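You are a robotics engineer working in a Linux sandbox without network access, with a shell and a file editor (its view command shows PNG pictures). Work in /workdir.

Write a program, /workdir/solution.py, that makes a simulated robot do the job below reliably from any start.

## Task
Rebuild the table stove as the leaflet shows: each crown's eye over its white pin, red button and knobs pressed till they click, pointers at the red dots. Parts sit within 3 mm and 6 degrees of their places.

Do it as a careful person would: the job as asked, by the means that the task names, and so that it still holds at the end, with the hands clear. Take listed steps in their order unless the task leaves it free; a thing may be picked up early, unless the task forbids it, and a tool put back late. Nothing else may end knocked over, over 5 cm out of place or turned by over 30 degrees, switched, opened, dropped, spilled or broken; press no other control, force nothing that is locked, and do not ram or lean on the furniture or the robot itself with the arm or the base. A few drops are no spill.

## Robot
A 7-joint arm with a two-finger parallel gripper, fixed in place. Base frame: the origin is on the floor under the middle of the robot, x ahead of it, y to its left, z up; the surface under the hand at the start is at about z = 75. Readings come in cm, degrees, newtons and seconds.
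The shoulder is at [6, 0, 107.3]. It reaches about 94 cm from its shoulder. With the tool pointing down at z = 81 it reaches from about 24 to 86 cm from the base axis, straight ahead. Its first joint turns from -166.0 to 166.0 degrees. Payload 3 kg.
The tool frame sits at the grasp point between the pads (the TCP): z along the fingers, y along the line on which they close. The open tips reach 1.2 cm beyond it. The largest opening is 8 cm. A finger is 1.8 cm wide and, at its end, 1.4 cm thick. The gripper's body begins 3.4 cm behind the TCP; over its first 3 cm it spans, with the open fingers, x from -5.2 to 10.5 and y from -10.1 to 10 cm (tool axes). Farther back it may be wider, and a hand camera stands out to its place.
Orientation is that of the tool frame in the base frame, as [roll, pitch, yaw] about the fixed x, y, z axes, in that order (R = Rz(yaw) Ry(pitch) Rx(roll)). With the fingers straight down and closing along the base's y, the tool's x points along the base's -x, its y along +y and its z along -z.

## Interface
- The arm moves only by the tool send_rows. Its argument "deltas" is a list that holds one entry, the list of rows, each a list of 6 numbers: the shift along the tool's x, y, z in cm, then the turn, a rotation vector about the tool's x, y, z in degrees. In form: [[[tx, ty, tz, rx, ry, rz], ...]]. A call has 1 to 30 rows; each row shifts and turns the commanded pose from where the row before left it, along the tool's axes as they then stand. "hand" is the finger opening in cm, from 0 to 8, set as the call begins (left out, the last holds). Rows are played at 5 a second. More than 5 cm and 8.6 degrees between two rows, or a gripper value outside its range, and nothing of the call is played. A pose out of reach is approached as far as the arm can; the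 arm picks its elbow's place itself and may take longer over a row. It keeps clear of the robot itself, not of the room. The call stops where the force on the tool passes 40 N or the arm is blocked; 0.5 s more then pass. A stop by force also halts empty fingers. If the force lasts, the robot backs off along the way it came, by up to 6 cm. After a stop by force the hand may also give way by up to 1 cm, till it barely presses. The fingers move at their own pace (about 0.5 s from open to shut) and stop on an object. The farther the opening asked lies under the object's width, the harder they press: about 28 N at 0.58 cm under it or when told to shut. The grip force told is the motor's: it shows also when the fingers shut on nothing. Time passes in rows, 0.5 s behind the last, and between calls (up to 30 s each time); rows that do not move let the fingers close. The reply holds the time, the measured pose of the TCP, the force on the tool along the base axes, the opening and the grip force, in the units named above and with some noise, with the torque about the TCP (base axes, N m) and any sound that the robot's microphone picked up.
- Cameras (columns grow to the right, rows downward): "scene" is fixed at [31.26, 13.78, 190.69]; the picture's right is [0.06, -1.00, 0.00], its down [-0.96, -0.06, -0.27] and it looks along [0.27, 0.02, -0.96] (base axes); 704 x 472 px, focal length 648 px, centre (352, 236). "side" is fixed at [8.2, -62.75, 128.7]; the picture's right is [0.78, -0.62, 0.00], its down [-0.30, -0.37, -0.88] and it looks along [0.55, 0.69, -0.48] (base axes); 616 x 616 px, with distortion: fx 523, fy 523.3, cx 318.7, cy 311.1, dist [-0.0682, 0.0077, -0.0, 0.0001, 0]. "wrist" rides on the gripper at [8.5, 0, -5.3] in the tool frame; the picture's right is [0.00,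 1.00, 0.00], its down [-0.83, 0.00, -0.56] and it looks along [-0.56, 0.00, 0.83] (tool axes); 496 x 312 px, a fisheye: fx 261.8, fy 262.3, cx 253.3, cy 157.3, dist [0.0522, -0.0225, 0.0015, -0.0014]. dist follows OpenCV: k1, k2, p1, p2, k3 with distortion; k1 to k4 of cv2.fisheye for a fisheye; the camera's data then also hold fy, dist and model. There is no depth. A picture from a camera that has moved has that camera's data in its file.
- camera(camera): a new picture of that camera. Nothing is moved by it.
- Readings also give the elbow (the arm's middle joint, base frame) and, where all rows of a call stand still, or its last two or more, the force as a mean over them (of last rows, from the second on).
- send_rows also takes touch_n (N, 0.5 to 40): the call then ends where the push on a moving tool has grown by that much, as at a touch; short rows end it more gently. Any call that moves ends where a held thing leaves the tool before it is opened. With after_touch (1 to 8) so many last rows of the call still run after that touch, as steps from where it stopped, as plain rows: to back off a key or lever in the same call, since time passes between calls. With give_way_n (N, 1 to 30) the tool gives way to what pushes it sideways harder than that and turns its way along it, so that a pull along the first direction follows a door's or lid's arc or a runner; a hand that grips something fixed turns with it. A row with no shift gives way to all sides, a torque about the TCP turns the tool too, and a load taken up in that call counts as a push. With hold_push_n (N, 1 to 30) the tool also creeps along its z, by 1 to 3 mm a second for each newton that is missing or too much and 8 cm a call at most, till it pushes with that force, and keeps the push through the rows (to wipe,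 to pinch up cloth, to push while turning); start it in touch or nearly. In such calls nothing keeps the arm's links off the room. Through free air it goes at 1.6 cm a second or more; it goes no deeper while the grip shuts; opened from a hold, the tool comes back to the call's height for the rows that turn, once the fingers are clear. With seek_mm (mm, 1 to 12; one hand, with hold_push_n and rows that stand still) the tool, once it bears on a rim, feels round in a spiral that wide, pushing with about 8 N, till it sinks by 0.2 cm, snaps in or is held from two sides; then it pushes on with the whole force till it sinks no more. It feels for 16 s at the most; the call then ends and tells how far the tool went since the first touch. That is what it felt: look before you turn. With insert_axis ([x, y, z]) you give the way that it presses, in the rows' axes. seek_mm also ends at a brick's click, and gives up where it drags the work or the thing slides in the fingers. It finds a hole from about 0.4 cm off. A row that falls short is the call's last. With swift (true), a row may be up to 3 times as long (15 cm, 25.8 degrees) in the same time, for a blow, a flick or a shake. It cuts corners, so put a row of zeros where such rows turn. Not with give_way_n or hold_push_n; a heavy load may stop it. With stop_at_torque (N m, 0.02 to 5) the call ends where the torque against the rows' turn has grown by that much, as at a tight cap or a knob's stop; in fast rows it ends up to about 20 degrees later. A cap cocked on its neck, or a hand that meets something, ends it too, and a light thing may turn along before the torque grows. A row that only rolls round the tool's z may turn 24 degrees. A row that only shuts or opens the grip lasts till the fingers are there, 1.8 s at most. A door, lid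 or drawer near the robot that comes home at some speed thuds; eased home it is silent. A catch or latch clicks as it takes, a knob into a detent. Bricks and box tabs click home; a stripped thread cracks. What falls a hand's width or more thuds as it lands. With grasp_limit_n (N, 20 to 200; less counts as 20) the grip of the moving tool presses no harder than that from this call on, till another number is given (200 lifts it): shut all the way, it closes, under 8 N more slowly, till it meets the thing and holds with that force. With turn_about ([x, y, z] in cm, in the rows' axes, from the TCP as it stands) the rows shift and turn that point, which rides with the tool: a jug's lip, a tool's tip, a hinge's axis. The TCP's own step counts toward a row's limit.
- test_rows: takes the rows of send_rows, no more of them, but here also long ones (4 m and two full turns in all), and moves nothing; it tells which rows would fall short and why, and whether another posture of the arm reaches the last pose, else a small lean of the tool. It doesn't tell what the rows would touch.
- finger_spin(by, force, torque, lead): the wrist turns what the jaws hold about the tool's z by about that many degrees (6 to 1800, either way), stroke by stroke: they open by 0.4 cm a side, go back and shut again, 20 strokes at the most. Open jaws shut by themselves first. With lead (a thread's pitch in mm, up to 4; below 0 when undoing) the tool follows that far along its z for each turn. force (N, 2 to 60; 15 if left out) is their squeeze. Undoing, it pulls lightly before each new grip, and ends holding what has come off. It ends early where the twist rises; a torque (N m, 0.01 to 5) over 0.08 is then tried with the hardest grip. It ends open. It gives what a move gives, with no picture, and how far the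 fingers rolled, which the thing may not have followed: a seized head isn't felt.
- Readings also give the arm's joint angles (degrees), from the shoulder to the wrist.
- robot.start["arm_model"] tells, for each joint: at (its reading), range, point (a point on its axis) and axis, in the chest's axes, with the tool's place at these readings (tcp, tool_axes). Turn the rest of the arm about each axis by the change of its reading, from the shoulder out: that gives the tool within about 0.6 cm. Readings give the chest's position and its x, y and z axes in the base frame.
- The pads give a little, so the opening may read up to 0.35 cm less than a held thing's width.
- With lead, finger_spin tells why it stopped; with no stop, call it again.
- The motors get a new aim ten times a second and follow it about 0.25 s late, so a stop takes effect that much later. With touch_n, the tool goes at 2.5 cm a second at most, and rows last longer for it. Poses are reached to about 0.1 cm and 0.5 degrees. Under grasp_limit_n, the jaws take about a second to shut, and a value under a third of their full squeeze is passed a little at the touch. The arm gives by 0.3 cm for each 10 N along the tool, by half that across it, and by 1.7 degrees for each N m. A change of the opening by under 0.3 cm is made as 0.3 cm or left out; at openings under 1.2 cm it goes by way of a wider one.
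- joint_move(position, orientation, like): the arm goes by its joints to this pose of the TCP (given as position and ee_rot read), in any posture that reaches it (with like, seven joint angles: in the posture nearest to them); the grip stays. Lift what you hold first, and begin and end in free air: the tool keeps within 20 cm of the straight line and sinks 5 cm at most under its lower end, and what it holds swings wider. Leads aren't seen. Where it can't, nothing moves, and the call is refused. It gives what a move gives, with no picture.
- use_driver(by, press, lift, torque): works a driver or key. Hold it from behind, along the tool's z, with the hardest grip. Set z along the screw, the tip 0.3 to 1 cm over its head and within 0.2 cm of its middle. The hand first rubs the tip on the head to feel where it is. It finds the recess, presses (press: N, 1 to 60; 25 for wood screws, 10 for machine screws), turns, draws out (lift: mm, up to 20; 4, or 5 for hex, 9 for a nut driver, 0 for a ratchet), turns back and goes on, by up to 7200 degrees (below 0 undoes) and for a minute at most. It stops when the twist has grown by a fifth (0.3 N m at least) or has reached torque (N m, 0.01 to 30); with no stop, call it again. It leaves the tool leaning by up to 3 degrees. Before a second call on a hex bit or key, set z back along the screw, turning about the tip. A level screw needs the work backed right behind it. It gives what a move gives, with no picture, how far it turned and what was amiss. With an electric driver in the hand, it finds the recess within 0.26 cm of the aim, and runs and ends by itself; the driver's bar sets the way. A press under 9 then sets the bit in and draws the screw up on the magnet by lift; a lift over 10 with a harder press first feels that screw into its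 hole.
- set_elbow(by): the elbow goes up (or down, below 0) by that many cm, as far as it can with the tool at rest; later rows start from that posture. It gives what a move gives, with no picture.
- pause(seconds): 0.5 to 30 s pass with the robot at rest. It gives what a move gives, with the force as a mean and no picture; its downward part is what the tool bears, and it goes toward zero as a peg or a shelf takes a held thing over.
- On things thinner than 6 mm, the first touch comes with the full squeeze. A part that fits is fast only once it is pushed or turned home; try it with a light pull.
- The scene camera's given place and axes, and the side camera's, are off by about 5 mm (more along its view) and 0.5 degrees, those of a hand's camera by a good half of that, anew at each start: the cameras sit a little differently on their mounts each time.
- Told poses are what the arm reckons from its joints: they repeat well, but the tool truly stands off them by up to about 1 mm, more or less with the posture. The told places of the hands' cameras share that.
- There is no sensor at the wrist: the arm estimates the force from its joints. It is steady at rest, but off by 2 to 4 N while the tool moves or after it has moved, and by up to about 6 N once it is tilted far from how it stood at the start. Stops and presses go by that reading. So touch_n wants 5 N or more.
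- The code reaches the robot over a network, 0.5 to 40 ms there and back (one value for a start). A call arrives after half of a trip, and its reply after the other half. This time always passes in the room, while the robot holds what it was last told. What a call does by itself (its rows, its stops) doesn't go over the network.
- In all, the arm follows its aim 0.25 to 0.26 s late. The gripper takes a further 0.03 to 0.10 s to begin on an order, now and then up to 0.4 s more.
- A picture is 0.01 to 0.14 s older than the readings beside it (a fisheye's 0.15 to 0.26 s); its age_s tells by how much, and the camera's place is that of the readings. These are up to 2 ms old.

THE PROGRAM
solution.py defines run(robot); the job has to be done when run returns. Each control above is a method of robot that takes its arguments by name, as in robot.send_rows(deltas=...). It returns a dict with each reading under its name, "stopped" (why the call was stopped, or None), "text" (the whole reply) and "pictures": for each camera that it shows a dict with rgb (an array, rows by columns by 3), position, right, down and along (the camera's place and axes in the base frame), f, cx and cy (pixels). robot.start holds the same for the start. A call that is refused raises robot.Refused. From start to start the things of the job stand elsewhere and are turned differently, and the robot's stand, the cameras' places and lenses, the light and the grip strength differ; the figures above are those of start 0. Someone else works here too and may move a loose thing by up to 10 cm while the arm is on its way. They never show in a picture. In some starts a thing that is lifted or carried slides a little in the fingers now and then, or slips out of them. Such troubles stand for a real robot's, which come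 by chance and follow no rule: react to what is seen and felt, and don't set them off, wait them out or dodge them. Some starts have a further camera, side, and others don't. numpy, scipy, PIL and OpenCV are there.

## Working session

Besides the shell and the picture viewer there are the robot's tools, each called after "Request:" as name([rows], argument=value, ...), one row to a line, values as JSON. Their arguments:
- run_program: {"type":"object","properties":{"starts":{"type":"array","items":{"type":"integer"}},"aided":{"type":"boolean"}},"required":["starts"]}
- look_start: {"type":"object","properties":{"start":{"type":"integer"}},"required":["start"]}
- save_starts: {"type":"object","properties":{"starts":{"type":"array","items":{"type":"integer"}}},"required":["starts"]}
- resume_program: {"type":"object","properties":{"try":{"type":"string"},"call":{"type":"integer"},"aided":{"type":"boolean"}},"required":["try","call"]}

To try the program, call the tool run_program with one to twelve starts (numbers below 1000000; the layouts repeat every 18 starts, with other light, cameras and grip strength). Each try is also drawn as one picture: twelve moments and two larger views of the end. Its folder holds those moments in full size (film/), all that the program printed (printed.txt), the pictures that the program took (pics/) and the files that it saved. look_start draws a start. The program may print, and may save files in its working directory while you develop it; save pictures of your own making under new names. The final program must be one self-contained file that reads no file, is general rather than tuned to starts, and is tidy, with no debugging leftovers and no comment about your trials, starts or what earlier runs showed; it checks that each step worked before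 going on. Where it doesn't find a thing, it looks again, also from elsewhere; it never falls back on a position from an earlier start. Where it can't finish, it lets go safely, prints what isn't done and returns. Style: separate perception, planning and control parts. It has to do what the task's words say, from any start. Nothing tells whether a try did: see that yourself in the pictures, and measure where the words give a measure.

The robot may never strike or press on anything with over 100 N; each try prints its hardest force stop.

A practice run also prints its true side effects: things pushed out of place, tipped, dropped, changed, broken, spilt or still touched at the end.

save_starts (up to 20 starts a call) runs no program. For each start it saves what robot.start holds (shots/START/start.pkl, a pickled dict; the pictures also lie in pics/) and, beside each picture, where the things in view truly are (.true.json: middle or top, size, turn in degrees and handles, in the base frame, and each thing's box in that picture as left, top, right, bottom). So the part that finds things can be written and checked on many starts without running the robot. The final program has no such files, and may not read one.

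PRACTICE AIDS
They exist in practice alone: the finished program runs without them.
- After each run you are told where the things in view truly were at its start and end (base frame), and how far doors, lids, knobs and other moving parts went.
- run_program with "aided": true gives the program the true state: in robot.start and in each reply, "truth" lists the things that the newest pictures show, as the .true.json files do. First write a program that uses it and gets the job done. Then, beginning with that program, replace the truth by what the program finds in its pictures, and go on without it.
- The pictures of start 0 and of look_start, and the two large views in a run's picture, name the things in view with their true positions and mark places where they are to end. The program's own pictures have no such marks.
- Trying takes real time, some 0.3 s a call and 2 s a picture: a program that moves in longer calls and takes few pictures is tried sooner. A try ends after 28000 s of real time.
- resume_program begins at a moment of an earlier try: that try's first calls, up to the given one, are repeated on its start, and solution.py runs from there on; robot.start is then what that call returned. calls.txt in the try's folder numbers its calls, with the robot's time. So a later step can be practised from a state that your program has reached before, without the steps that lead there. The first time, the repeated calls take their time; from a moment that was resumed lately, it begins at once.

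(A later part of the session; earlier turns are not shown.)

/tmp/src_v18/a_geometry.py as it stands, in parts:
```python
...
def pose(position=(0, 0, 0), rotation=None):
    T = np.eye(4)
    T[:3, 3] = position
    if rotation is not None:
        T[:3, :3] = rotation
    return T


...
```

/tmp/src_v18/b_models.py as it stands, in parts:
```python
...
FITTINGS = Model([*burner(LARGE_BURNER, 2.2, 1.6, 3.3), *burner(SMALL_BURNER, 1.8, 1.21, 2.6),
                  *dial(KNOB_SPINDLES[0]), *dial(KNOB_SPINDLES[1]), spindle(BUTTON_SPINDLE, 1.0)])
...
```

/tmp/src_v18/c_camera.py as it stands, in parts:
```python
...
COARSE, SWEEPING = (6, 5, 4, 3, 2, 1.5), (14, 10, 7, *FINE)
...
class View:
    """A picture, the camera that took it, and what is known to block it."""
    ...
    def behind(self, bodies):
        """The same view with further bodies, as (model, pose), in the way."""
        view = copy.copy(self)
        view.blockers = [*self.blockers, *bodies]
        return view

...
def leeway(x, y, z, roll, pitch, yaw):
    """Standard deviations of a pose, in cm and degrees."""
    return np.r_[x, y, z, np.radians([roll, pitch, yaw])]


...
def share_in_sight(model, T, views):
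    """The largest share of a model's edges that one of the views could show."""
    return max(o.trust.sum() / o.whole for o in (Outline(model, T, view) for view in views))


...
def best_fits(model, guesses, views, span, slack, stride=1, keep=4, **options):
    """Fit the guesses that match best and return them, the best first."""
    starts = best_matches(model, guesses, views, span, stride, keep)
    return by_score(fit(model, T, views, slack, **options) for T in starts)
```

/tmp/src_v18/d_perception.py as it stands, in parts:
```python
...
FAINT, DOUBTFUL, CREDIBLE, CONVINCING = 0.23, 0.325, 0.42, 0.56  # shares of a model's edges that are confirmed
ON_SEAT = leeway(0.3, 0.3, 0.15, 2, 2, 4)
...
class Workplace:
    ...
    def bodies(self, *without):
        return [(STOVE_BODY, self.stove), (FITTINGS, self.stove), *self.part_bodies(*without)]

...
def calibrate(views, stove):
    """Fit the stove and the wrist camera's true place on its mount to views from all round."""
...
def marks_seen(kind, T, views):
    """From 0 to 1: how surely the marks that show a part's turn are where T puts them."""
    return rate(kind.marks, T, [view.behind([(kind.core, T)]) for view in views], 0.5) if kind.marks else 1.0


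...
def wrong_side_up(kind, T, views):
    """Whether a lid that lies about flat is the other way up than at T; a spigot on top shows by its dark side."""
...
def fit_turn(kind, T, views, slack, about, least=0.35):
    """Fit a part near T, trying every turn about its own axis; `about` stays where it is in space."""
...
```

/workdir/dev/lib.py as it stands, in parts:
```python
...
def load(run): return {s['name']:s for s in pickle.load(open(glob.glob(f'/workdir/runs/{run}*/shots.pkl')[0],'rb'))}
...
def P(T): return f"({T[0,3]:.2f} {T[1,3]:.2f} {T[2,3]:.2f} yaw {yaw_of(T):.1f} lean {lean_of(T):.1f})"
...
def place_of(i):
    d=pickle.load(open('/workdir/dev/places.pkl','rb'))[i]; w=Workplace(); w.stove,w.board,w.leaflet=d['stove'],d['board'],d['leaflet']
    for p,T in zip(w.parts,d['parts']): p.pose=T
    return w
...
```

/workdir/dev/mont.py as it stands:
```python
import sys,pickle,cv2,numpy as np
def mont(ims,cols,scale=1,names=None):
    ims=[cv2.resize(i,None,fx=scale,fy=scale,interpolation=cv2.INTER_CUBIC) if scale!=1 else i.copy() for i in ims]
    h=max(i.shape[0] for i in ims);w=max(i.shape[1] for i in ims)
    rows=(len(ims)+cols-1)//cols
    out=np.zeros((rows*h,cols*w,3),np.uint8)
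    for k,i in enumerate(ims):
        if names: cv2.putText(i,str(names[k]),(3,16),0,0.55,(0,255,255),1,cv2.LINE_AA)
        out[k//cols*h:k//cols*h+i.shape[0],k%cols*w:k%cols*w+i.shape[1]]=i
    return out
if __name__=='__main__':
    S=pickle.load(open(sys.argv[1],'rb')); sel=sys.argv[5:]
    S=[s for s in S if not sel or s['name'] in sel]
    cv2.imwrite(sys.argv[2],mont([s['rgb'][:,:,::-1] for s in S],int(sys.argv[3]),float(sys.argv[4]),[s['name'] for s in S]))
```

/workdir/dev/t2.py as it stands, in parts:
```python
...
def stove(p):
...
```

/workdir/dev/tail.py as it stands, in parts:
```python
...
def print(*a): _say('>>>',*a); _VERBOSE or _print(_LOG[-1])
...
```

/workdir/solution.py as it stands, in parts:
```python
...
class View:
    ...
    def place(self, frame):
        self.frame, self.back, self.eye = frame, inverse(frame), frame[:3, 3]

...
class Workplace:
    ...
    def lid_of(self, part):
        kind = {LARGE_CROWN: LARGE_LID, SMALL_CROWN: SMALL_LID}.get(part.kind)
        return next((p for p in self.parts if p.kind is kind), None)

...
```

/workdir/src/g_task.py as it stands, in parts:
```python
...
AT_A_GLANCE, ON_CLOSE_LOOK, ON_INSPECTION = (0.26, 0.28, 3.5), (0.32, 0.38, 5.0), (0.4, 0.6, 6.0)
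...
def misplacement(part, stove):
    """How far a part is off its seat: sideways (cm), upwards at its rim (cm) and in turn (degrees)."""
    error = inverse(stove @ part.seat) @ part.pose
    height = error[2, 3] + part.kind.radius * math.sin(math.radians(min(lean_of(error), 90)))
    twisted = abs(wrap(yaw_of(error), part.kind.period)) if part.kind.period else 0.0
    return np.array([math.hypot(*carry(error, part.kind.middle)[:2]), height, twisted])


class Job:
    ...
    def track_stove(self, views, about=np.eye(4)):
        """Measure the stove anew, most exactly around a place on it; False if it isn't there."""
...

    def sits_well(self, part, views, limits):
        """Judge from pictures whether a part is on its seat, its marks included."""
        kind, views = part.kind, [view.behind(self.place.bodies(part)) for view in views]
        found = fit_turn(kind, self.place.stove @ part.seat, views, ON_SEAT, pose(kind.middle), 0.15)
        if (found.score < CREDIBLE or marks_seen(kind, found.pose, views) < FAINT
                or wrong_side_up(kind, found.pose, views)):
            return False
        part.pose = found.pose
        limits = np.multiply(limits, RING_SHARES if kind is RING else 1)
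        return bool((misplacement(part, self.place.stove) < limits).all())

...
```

View /workdir/runs/080_start266/film.png

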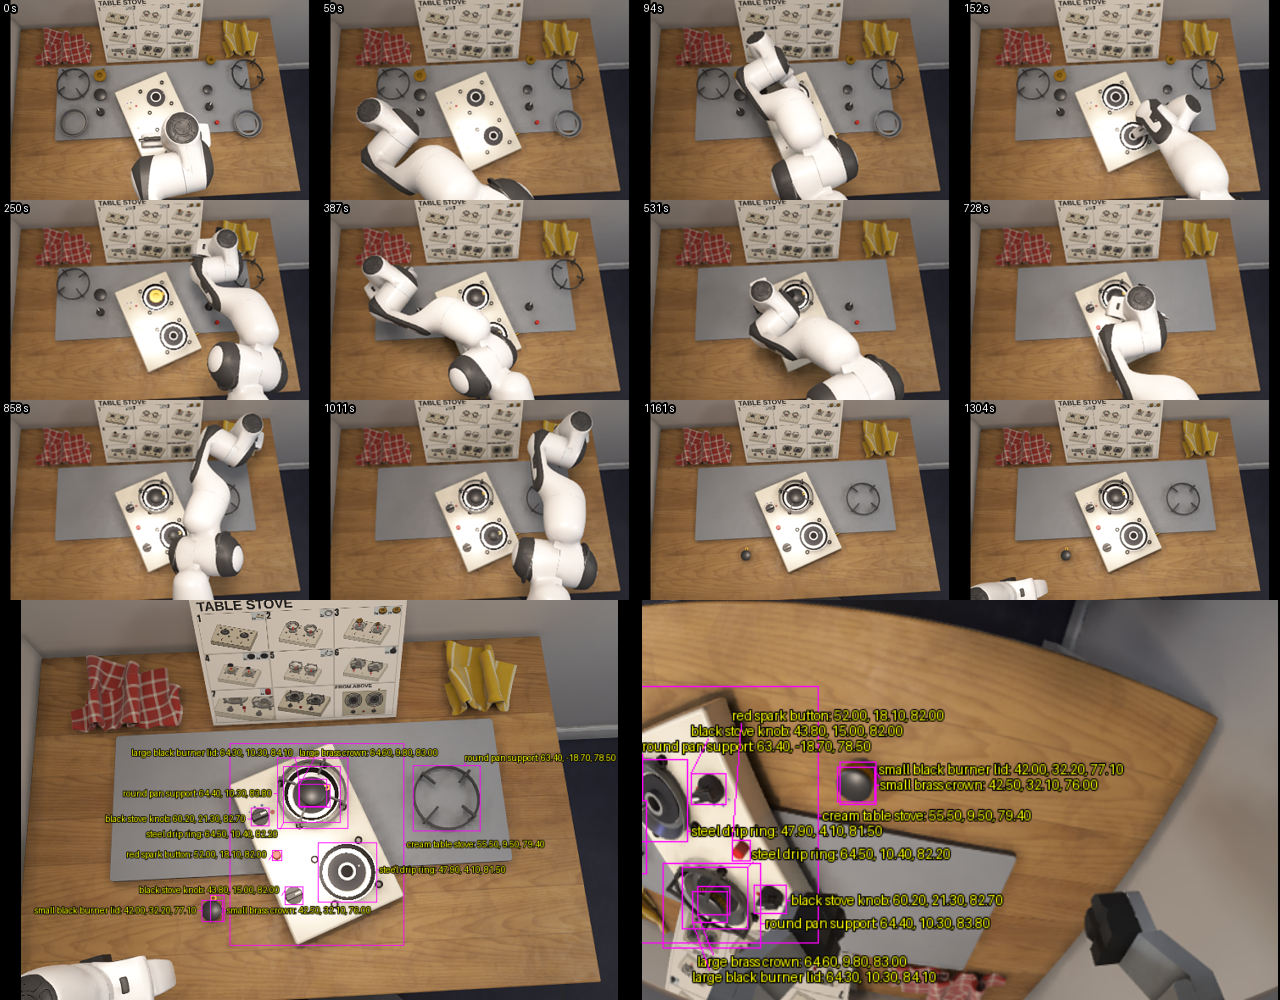

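```bash
cd /workdir; tail -60 runs/080_start266/calls.txt | cut -c1-160 | paste - - - ; ls runs/080_start266/pics | grep png | tail -30 | xargs; grep -n "def draw_in" -B2 -A32 src/f_control.py; grep -n "fell short" -B22 -A6 src/f_control.py; sed -n 34,62p src/g_task.py; sed -n '/^def run/,$p' src/g_task.py; grep -n "joint_move" src/*.py
```

```text
711 1186.8 s camera	712 1191.0 s send_rows	713 1192.1 s send_rows
714 1193.3 s send_rows	715 1193.3 s camera	716 1194.1 s send_rows
717 1196.6 s send_rows	718 1197.9 s send_rows	719 1199.0 s send_rows
720 1199.0 s camera	721 1201.9 s send_rows	722 1206.3 s send_rows
723 1207.4 s send_rows	724 1207.4 s camera	725 1215.0 s send_rows
726 1216.1 s send_rows	727 1216.1 s camera	728 1220.9 s joint_move
729 1224.2 s send_rows	730 1225.1 s send_rows	731 1226.3 s send_rows
732 1226.3 s camera	733 1227.1 s send_rows	734 1230.0 s send_rows
735 1230.9 s send_rows	736 1232.1 s send_rows	737 1232.1 s camera
738 1235.1 s send_rows	739 1237.4 s send_rows	740 1238.6 s send_rows
741 1238.6 s camera	742 1244.2 s send_rows	743 1245.3 s send_rows
744 1245.3 s camera	745 1250.0 s send_rows	746 1251.9 s send_rows
747 1251.9 s camera	748 1257.3 s send_rows	749 1258.4 s send_rows
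750 1258.4 s camera	751 1262.9 s send_rows	752 1264.0 s send_rows
753 1265.2 s send_rows	754 1265.2 s camera	755 1265.9 s send_rows
756 1268.1 s send_rows	757 1269.4 s send_rows	758 1270.5 s send_rows
759 1270.6 s camera	760 1273.5 s send_rows	761 1279.1 s send_rows
762 1280.2 s send_rows	763 1280.2 s camera	764 1288.3 s send_rows
765 1290.2 s send_rows	766 1291.4 s send_rows	767 1291.4 s camera
768 1295.8 s joint_move	769 1302.5 s send_rows	770 1303.8 s send_rows
703_wrist.png 707_wrist.png 711_wrist.png 716_wrist.png 720_wrist.png 723_wrist.png 726_wrist.png 728_wrist.png 731_wrist.png 734_wrist.png 737_wrist.png 740_wrist.png 746_wrist.png 760_scene.png 762_scene.png 766_wrist.png 770_wrist.png 775_wrist.png 779_wrist.png 782_wrist.png 787_wrist.png 792_wrist.png 797_wrist.png 800_wrist.png 803_wrist.png 806_wrist.png 810_wrist.png 815_wrist.png 819_wrist.png 823_wrist.png
85-            self.play(straight(self.pose, shift(z=level - self.pose[2, 3]) @ self.pose, CARRY_SHIFT))
86-
87:    def draw_in(self, bearing):
88-        """Go by the joints to a pose near the robot, with the elbow straight over the arm."""
89-        roll = float(np.clip(self.roll, *np.add(ROLL_LIMITS, (30, -30))))
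90-        goal = drawn_in(bearing, roll)
91-        self.rise_to(CLEAR_LEVEL)
92-        self.state = self.robot.joint_move(
93-            position=goal[:3, 3].tolist(), like=[bearing, -30, 0, 142, 0, 68, roll],
94-            orientation=Rotation.from_matrix(goal[:3, :3]).as_euler("xyz", degrees=True).tolist())
95-        if gap(self.pose, goal)[0] > 3:
96-            raise Setback("the arm could not be drawn in")
97-
98-    def rest(self):
99-        """Stand still; returns the mean force on the tool."""
100-        self.play([self.pose] * 3)
101-        return np.array(self.state.get("mean force", self.state["force"]))
102-
103-    def grip(self, opening):
104-        if opening != self.opening:
105-            self.play([self.pose] * 4, hand=float(opening))
106-
107-    def feel(self, way, step, force=TOUCH_FORCE):
108-        """Move by the vector `way` until something is touched; True if it was."""
109-        start = self.pose
110-        return not self.play(straight(start, pose(way) @ start, step), touch_n=force)
111-
112-    def seek(self, direction):
113-        """Bear on a rim and feel round in a small spiral till the held part sinks in."""
114-        axis = self.pose[:3, :3].T @ direction
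115-        self.play([self.pose] * 3, hold_push_n=SEEK_FORCE, seek_mm=3.0, insert_axis=axis.tolist())
116-
117-    def pinch_up(self):
118-        """Bear lightly on what the open fingers touch and shut them."""
119-        self.play([self.pose] * 6, hold_push_n=TOUCH_FORCE + 2)
51-    def empty(self):
52-        """Whether the fingers have met."""
53-        return self.width < 0.05
54-
55-    def play(self, poses, **options):
56-        """Go through the poses, a row for each; False if the robot stopped on the way."""
57-        self.opening = options.get("hand", self.opening)
58-        steps = [untwist(inverse(A) @ B) for A, B in zip([self.pose, *poses], poses)]
59-        rows = [[*map(float, step[:3]), *map(math.degrees, step[3:])] for step in steps]
60-        for first in range(0, len(rows), 30):
61-            self.state = self.robot.send_rows(deltas=[rows[first:first + 30]], **options)
62-            self.clicks += any(word in str(self.state.get("heard")) for word in ("snap", "click"))
63-            if self.state["stopped"]:
64-                return False
65-        return True
66-
67-    def follow(self, poses, **options):
68-        """Go through poses in free air."""
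69-        if not self.play(poses, **options):
70-            raise Setback(f"the arm was stopped ({self.state['stopped']})")
71-        distance, angle = gap(self.pose, poses[-1])
72-        if distance > 1.0 or angle > 4:
73:            raise Setback("the arm fell short of its goal")
74-
75-    def settle(self, goal, step=2.0):
76-        """Go to a pose in free air as exactly as the arm can."""
77-        self.follow(straight(self.pose, goal, step))
78-        distance, angle = gap(self.pose, goal)
79-        if distance > 0.06 or angle > 0.3:
        return Room(self.place, self.arm.shoulder, self.held, *without)

    def travel(self, goal, load=None):
        if self.arm.wrist_flipped or self.arm.elbow_drift > (75 if self.held else 48):
            self.arm.draw_in(Posture(self.arm.shoulder, self.arm.pose).bearing)
        if self.held:
            load = load_of(self.held.kind, self.grasp)
        legs = route(self.room(), self.arm.pose, self.arm.roll, goal, self.arm.width, load)
        if legs is None:
            raise Setback("there is no free way")
        for leg in legs:
            try:
                self.arm.follow(leg)
            finally:
                self.check_grip()

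    def park(self):
        """Move the arm out of the scene camera's sight."""
        if self.place.board is None:
            ahead = carry(self.first_view.frame, (0, 0, 110))
            self.arm.draw_in(math.degrees(math.atan2(ahead[1], ahead[0])) + 75 * self.side)
        else:
            self.travel(drawn_in(yaw_of(self.place.board) + 90 + 65 * self.side))

    # ---- looking -------------------------------------------------------------

    def views_of(self, point, distance, tilts):
        """Wrist pictures of a point from different sides, as far as the arm gets there."""
        self.arm.grip(8.0)
def run(robot):
    job = Job(robot)
    try:
        job.rebuild()
        job.park()
    except (Setback, Impasse, robot.Refused) as setback:
        print(f"Stopped: {setback}.")
        job.let_go()
    undone = job.undone()
    print(f"Not done: {'; '.join(undone)}." if undone else "The stove is rebuilt.")
src/f_control.py:92:        self.state = self.robot.joint_move(
```

```bash
cd /workdir; export OMP_NUM_THREADS=1 OPENBLAS_NUM_THREADS=1; python - <<'P'
import glob,re
d='runs/080_start266/'
cams=[l.split() for l in open(d+'calls.txt') if 'camera' in l]
pics=sorted(f.split('/')[-1] for f in glob.glob(d+'pics/*.png') if not f.split('/')[-1].startswith('000'))
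print(len(cams),len(pics))
print(' '.join(f"{c[0]}@{c[1]}={p[:-4]}" for c,p in zip(cams,pics) if float(c[1])<200 or 600<float(c[1])<1130))
P
grep -n "def track_stove" -A28 src/g_task.py; grep -n "def get_bearings" -A30 src/g_task.py; cat /tmp/sheet.py; grep -n "def in_the_way" -A16 src/*.py; grep -n "def make_room" -A32 src/g_task.py
```

```text
172 172
4@6.2=005_wrist 7@10.7=009_wrist 10@15.5=012_wrist 14@24.8=017_wrist 17@32.3=021_wrist 20@37.1=025_wrist 22@43.3=028_scene 26@61.8=033_wrist 29@66.0=037_wrist 34@72.6=043_wrist 41@81.7=052_wrist 46@90.6=058_wrist 49@94.0=062_wrist 58@106.7=073_wrist 62@112.1=077_wrist 65@116.3=081_wrist 70@123.8=087_wrist 77@133.1=095_wrist 82@141.0=101_wrist 86@145.1=106_wrist 95@157.7=116_wrist 99@163.3=121_wrist 102@167.0=124_wrist 108@179.3=131_wrist 115@188.4=139_wrist 119@193.9=143_wrist 123@197.2=148_wrist 404@602.0=449_wrist 409@607.8=454_wrist 415@616.3=460_wrist 422@625.3=468_wrist 426@631.6=472_wrist 429@634.0=475_wrist 433@636.9=479_wrist 444@651.3=490_wrist 448@654.9=495_wrist 451@659.0=498_wrist 454@662.8=501_wrist 457@669.2=504_wrist 460@673.4=507_wrist 463@677.5=510_wrist 466@680.4=513_wrist 469@684.6=516_wrist 472@688.7=520_wrist 475@692.3=523_wrist 478@696.4=526_wrist 481@702.4=529_wrist 484@706.6=532_wrist 488@715.2=536_wrist 493@721.8=541_wrist 497@730.5=546_wrist 501@741.5=550_wrist 518@768.8=568_wrist 521@772.9=571_wrist 524@779.8=574_wrist 527@784.4=577_wrist 530@788.5=580_wrist 532@801.7=582_scene 534@814.1=584_scene 537@825.3=587_wrist 540@830.7=590_wrist 543@837.0=593_wrist 546@843.7=596_wrist 549@851.3=599_wrist 553@857.9=604_wrist 558@863.3=609_wrist 562@871.0=613_wrist 565@879.3=616_wrist 570@889.4=621_wrist 575@895.0=626_wrist 580@902.7=631_wrist 585@908.2=637_wrist 589@918.2=641_wrist 593@929.5=645_wrist 599@947.4=651_scene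 601@959.9=653_scene 605@973.5=657_wrist 608@978.4=660_wrist 611@982.6=663_wrist 614@989.7=666_wrist 617@995.7=669_wrist 620@1000.8=672_wrist 623@1006.8=675_wrist 627@1013.2=680_wrist 632@1018.1=685_wrist 636@1026.0=689_wrist 639@1032.6=692_wrist 642@1040.6=695_wrist 646@1052.1=699_wrist 650@1064.0=703_wrist 653@1072.9=707_wrist 657@1078.3=711_wrist 662@1086.0=716_wrist 666@1094.7=720_wrist 669@1100.7=723_wrist 672@1104.8=726_wrist 674@1109.7=728_wrist 677@1113.9=731_wrist 680@1118.1=734_wrist 683@1120.8=737_wrist 686@1125.0=740_wrist
137:    def track_stove(self, views, about=np.eye(4)):
138-        """Measure the stove anew, most exactly around a place on it; False if it isn't there."""
139-        if not views:
140-            return False
141-        views = [view.behind(self.place.part_bodies()) for view in views]
142-        slack = leeway(0.15, 0.15, *((0.1, 0.15, 0.15) if len(views) > 1 else (0.01, 0.02, 0.02)), 0.3)
143-        found = fit(FITTINGS, self.place.stove, views, slack, about, least=0.1)
144-        if found.score < CONVINCING:
145-            found = by_score([found, *best_fits(FITTINGS, [self.place.stove], views, 2.0, leeway(1, 1, 0.4, 2, 2, 3),
146-                                                about=about, reaches=COARSE, least=0.1)])[0]
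147-        if found.score >= CREDIBLE:
148-            self.place.move_stove(found.pose)
149-        return found.score >= CREDIBLE
150-
151-    def track_board(self, views, point):
152-        """Measure the board anew, most exactly around a point."""
153-        views = [view.behind(self.place.bodies()) for view in views]
154-        found = fit(BOARD, self.place.board, views, leeway(0.1, 0.1, 0.002, 0.002, 0.002, 0.1),
155-                    pose(carry(inverse(self.place.board), point)), least=0.05)
156-        if found.score > CONVINCING:
157-            self.place.board = found.pose
158-
159-    def examine(self, part, point):
160-        """Look closely at a point, from further sides if it is in doubt how the part lies; True if it is there."""
161-        kind, views = part.kind, []
162-        least = DOUBTFUL if self.maybe_caught(part) else CREDIBLE
163-        for tilts in ((0, 0), (-12, -12, -12)):
164-            views += self.views_of(point, 17 + kind.radius, tilts)
165-            if not views:
80:    def get_bearings(self):
81-        """Find the stove, then calibrate both cameras on it."""
82-        view = self.first_view
83-        for _ in range(4):
84-            try:
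85-                stove = find_stove(view)
86-                if stove.score < CREDIBLE:
87-                    raise Setback("the stove is not to be seen")
88-                self.read_furniture(view, stove.pose)
89-                self.calibrate_wrist_camera()
90-                self.calibrate_scene_camera()
91-                return
92-            except Setback as setback:
93-                print(f"Looking again: {setback}.")
94-                self.park()
95-                self.side = -self.side
96-                view = self.cameras.view("scene")
97-        raise Setback("the stove was not found")
98-
99-    def calibrate_wrist_camera(self):
100-        views = self.views_of(self.place.stove[:3, 3], 25, (0, -20, 20, 0, 20, -20))
101-        if len(views) < 3:
102-            raise Setback("the stove is out of reach")
103-        rough = best_fits(FITTINGS, [self.place.stove], views, 3.0, leeway(1, 1, 1, 2, 2, 3), 2, reaches=COARSE)[0]
104-        stove, correction = calibrate(views, rough.pose)
105-        if min(rate(FITTINGS, stove, [view]) for view in views) < CREDIBLE:
106-            raise Setback("the stove is not where it was seen")
107-        self.cameras.corrections["wrist"] = correction
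108-        self.place.move_stove(stove)
109-
110-    def calibrate_scene_camera(self):
import sys,json,glob,os
from PIL import Image, ImageDraw
d,a,b,out=sys.argv[1],int(sys.argv[2]),int(sys.argv[3]),sys.argv[4]
fs=[f for f in sorted(glob.glob(d+'/pics/*_wrist.png')) if a<=int(os.path.basename(f)[:3])<=b]
W,H=372,234
n=4
im=Image.new('RGB',(W*n,H*((len(fs)+n-1)//n)))
for i,f in enumerate(fs):
    p=Image.open(f).convert('RGB').resize((W,H))
    j=json.load(open(f[:-4]+'.json'))
    ImageDraw.Draw(p).text((2,2),os.path.basename(f)[:3]+' '+str([round(x) for x in j['position']]),fill=(255,255,0))
    im.paste(p,((i%n)*W,(i//n)*H))
im.save(out)
src/d_perception.py:121:    def in_the_way(self, part):
src/d_perception.py-122-        """The parts that have to come off the stove before this one goes on, the topmost first."""
src/d_perception.py-123-        later = self.parts[self.parts.index(part) + 1:]
src/d_perception.py-124-        return [p for p in later[::-1] if (np.allclose(p.seat[:2, 3], part.seat[:2, 3]) if p.seated else
src/d_perception.py-125-                                           p.pose is not None and self.on_stove(p.middle))]
src/d_perception.py-126-
src/d_perception.py-127-    def mates(self, part):
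src/d_perception.py-128-        return [p for p in self.parts if p.kind is part.kind and p is not part]
src/d_perception.py-129-
src/d_perception.py-130-    def lid_of(self, part):
src/d_perception.py-131-        kind = {LARGE_CROWN: LARGE_LID, SMALL_CROWN: SMALL_LID}.get(part.kind)
src/d_perception.py-132-        return next((p for p in self.parts if p.kind is kind), None)
src/d_perception.py-133-
src/d_perception.py-134-    def spots(self, spacing):
src/d_perception.py-135-        """A grid of points over the table."""
src/d_perception.py-136-        xs, ys = (low + (high - low) * spread(high - low, spacing) for low, high in BOUNDS.T)
src/d_perception.py-137-        return carry(self.board, [(x, y, 0) for x in xs for y in ys])
586:    def make_room(self, part):
587-        """For a part that can't be seated from where it lies: move it, or else what hems it in."""
588-        if self.move_aside(part):
589-            return
590-        for other in self.place.neighbours(part):
591-            if plan_grasp(self.room(part, other), part, shunned=self.shunned):
592-                if self.locate(other) and self.move_aside(other):
593-                    return
594-        if not any(self.move_aside(part, limits) for limits in LAST_RESORTS):
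595-            self.shunned = []
596-            raise Setback("no grasp is in reach")
597-
598-    def uncover(self, part):
599-        """For a crown that is not to be seen: move its lid aside if that stands raised; True if it did."""
600-        lid = self.place.lid_of(part)
601-        if lid is None or not self.locate(lid) or lid.pose[2, 3] < self.place.ground(lid.middle) + 0.8:
602-            return False
603-        self.place.reserved = lid.middle[None]
604-        return self.move_aside(lid)
605-
606-    def advance(self, part):
607-        """Seat a part, or do what has to be done first."""
608-        found = self.locate(part)
609-        part.seated = found and self.is_home(part)
610-        if self.disturbed:
611-            self.inspect()
612-        if part is not self.next_part():
613-            return
614-        for other in self.place.in_the_way(part):
615-            other.seated = False
616-            if self.locate(other) and self.place.on_stove(other.middle):
617-                self.make_room(other)
618-                return
```

```bash
cd /workdir; export OMP_NUM_THREADS=1 OPENBLAS_NUM_THREADS=1; cat > dev/chk266.py <<'P'
exec(open('dev/lib.py').read())
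d='runs/080_start266/pics/'
def V(n,c=None):
    j=json.load(open(d+f'{n:03d}_wrist.json')); j['rgb']=cv2.imread(d+f'{n:03d}_wrist.png')[:,:,::-1]; return View(j,c)
vs=[V(n) for n in (5,9,12,17,21,25)]
w=place_of(14); print(P(w.stove))
r=best_fits(FITTINGS,[w.stove],vs,3.0,leeway(1,1,1,2,2,3),2,reaches=COARSE)[0]
S0,corr=calibrate(vs,r.pose); print(P(S0))
w.stove=S0
for p in w.parts: p.pose,p.seated=w.stove@p.seat,True
j=Job.__new__(Job); j.place=w
for ns in [(498,501,504),(507,510,513),(516,520,523),(526,529,532)]:
    w.stove=S0
    for p in w.parts: p.pose,p.seated=w.stove@p.seat,True
    views=[V(n,corr) for n in ns]
    print(ns,'track',j.track_stove(views,np.eye(4) if ns[0]==498 else w.parts[1].seat),P(w.stove))
    for k in (1,3,5,7):
        part=w.parts[k]; kind=part.kind
        vv=[v.behind(w.bodies(part)) for v in views]
        share=share_in_sight(kind.model,part.pose,vv)
        f=fit_turn(kind,w.stove@part.seat,vv,ON_SEAT,pose(kind.middle),0.15)
        old=part.pose; part.pose=f.pose; m=misplacement(part,w.stove); part.pose=old
        print('  ',part.name,'share %.2f score %.2f marks %.2f wrong %s'%(share,f.score,marks_seen(kind,f.pose,vv),wrong_side_up(kind,f.pose,vv)),np.round(m,2))
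print(CREDIBLE,FAINT)
P
timeout 100 python dev/chk266.py; python /tmp/sheet.py runs/080_start266 490 580 /tmp/s266.png
```

```text
(55.03 10.21 81.18 yaw -158.9 lean 2.9)
(55.04 10.32 81.17 yaw -158.9 lean 2.3)
(498, 501, 504) track True (55.04 10.33 81.19 yaw -159.0 lean 2.2)
   right drip ring share 0.83 score 0.58 marks 1.00 wrong False [ 0.15 -0.11  0.  ]
   small crown share 0.60 score 0.44 marks 0.40 wrong False [0.02 0.23 1.01]
   small lid share 1.00 score 0.49 marks 1.00 wrong False [ 0.02 -0.15  0.  ]
   right pan support share 0.97 score 0.61 marks 0.42 wrong False [0.06 0.06 0.02]
(507, 510, 513) track True (55.02 10.35 81.18 yaw -158.9 lean 2.2)
   right drip ring share 0.84 score 0.62 marks 1.00 wrong False [ 0.09 -0.03  0.  ]
   small crown share 0.60 score 0.40 marks 0.31 wrong False [0.04 0.56 2.28]
   small lid share 1.00 score 0.54 marks 1.00 wrong False [0.13 0.07 0.  ]
   right pan support share 0.97 score 0.61 marks 0.43 wrong False [0.02 0.06 0.06]
(516, 520, 523) track True (55.02 10.34 81.20 yaw -158.9 lean 2.3)
   right drip ring share 0.82 score 0.61 marks 1.00 wrong False [ 0.12 -0.06  0.  ]
   small crown share 0.59 score 0.46 marks 0.46 wrong False [0.07 0.4  0.13]
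   small lid share 1.00 score 0.51 marks 1.00 wrong False [0.15 0.02 0.  ]
   right pan support share 0.97 score 0.59 marks 0.38 wrong False [0.03 0.08 0.06]
(526, 529, 532) track True (55.02 10.36 81.17 yaw -158.9 lean 2.3)
   right drip ring share 0.82 score 0.61 marks 1.00 wrong False [ 0.11 -0.03  0.  ]
   small crown share 0.59 score 0.37 marks 0.37 wrong False [0.05 0.35 0.5 ]
   small lid share 1.00 score 0.53 marks 1.00 wrong False [0.15 0.02 0.  ]
   right pan support share 0.97 score 0.60 marks 0.40 wrong False [0.03 0.09 0.09]
0.42 0.23
```

View /tmp/s266.png

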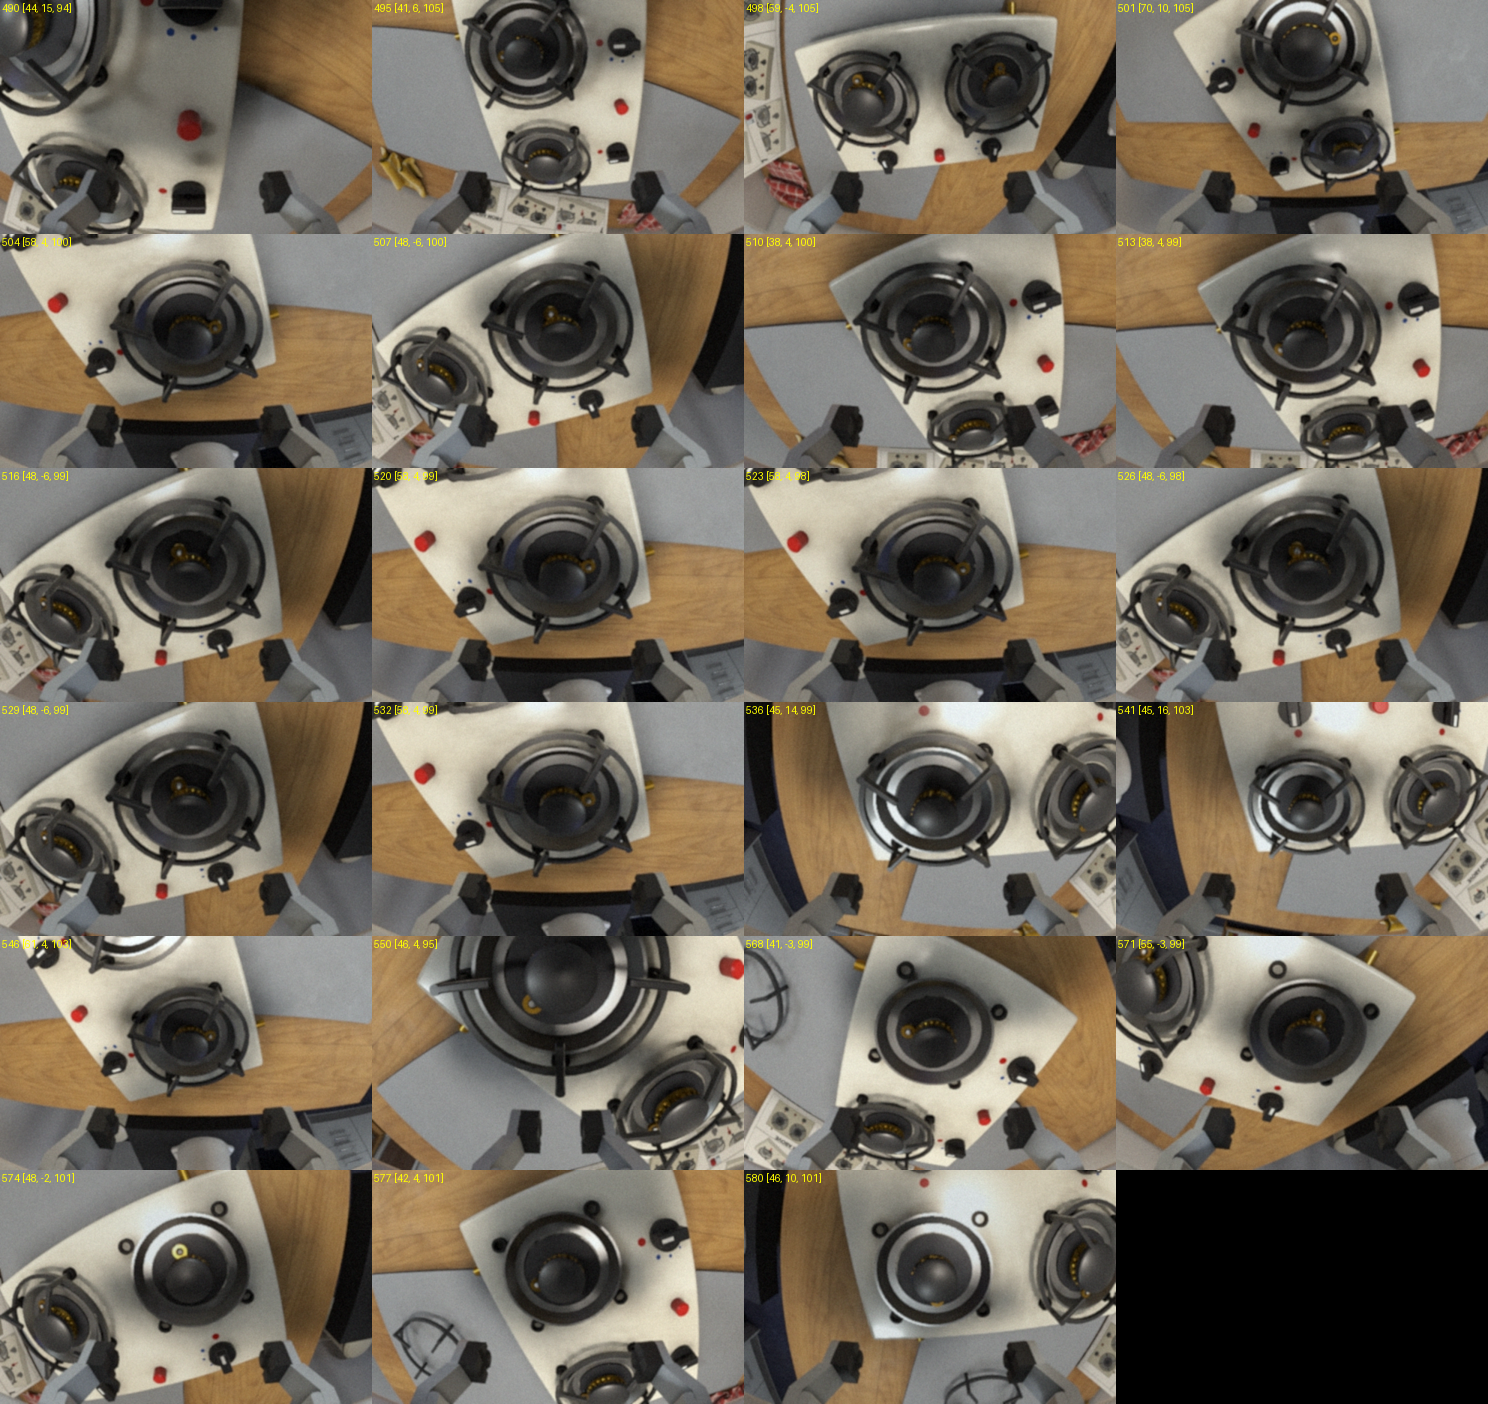

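```bash
cd /workdir; export OMP_NUM_THREADS=1 OPENBLAS_NUM_THREADS=1; python - <<'P'
p='src/g_task.py'; s=open(p).read()
old='''                or wrong_side_up(kind, found.pose, views)):
            return False
        part.pose = found.pose
        limits ='''
assert s.count(old)==1
s=s.replace(old,'''                or wrong_side_up(kind, found.pose, views)):
            return self.under_its_lid(part)
        part.pose = found.pose
        limits =''')
old='''    def sits_well(self, part, views, limits):
'''
s=s.replace(old,'''    def under_its_lid(self, part):
        """Whether this is a seated crown that a seated lid keeps in place, and shades from sight."""
        lid = self.place.lid_of(part)
        return lid is not None and lid.seated and part.seated

'''+old)
open(p,'w').write(s)
P
./build.sh; diff /tmp/solution_v18.py solution.py; awk 'length>120' solution.py | wc -l
python - <<'P'
s=open('dev/chk266.py').read().split('for ns in')[0]
exec(s)
for ns in [(495,498,501),(504,507,510),(513,516,520),(523,526,529)]:
    out=[]
    for lid_seated in (False,True):
        w.stove=S0
        for p in w.parts: p.pose,p.seated=w.stove@p.seat,True
        views=[V(n,corr) for n in ns]; j.track_stove(views)
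        w.parts[5].seated=lid_seated
        out.append(j.sits_well(w.parts[3],views,ON_INSPECTION))
    print(ns,'as before',out[0],'now',out[1])
P
cp solution.py /tmp/solution_v19.py; cp -r src /tmp/src_v19; stat -c '%y %n' runs/080_start*/printed.txt runs/080_start*/solution.py | cut -c12-19,36- | sort
```

```text
import 0.5
2326a2327,2331
>     def under_its_lid(self, part):
>         """Whether this is a seated crown that a seated lid keeps in place, and shades from sight."""
>         lid = self.place.lid_of(part)
>         return lid is not None and lid.seated and part.seated
> 
2333c2338
<             return False
---
>             return self.under_its_lid(part)
0
(55.03 10.21 81.18 yaw -158.9 lean 2.9)
(55.04 10.32 81.17 yaw -158.9 lean 2.3)
(495, 498, 501) as before False now True
(504, 507, 510) as before False now True
(513, 516, 520) as before False now True
(523, 526, 529) as before False now True
22:06:14 runs/080_start268/solution.py
22:06:14 runs/080_start269/solution.py
22:06:15 runs/080_start270/solution.py
22:06:15 runs/080_start272/solution.py
22:06:48 runs/080_start273/solution.py
22:06:53 runs/080_start271/solution.py
22:06:54 runs/080_start262/solution.py
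22:06:54 runs/080_start264/solution.py
22:07:23 runs/080_start263/solution.py
22:07:23 runs/080_start265/solution.py
22:07:28 runs/080_start267/solution.py
22:07:29 runs/080_start266/solution.py
22:17:11 runs/080_start264/printed.txt
22:17:23 runs/080_start268/printed.txt
22:17:36 runs/080_start270/printed.txt
22:17:57 runs/080_start262/printed.txt
22:17:59 runs/080_start269/printed.txt
22:18:09 runs/080_start263/printed.txt
22:18:39 runs/080_start273/printed.txt
22:18:41 runs/080_start265/printed.txt
22:25:54 runs/080_start266/printed.txt
22:27:26 runs/080_start267/printed.txt
22:28:21 runs/080_start271/printed.txt
22:30:14 runs/080_start272/printed.txt
```

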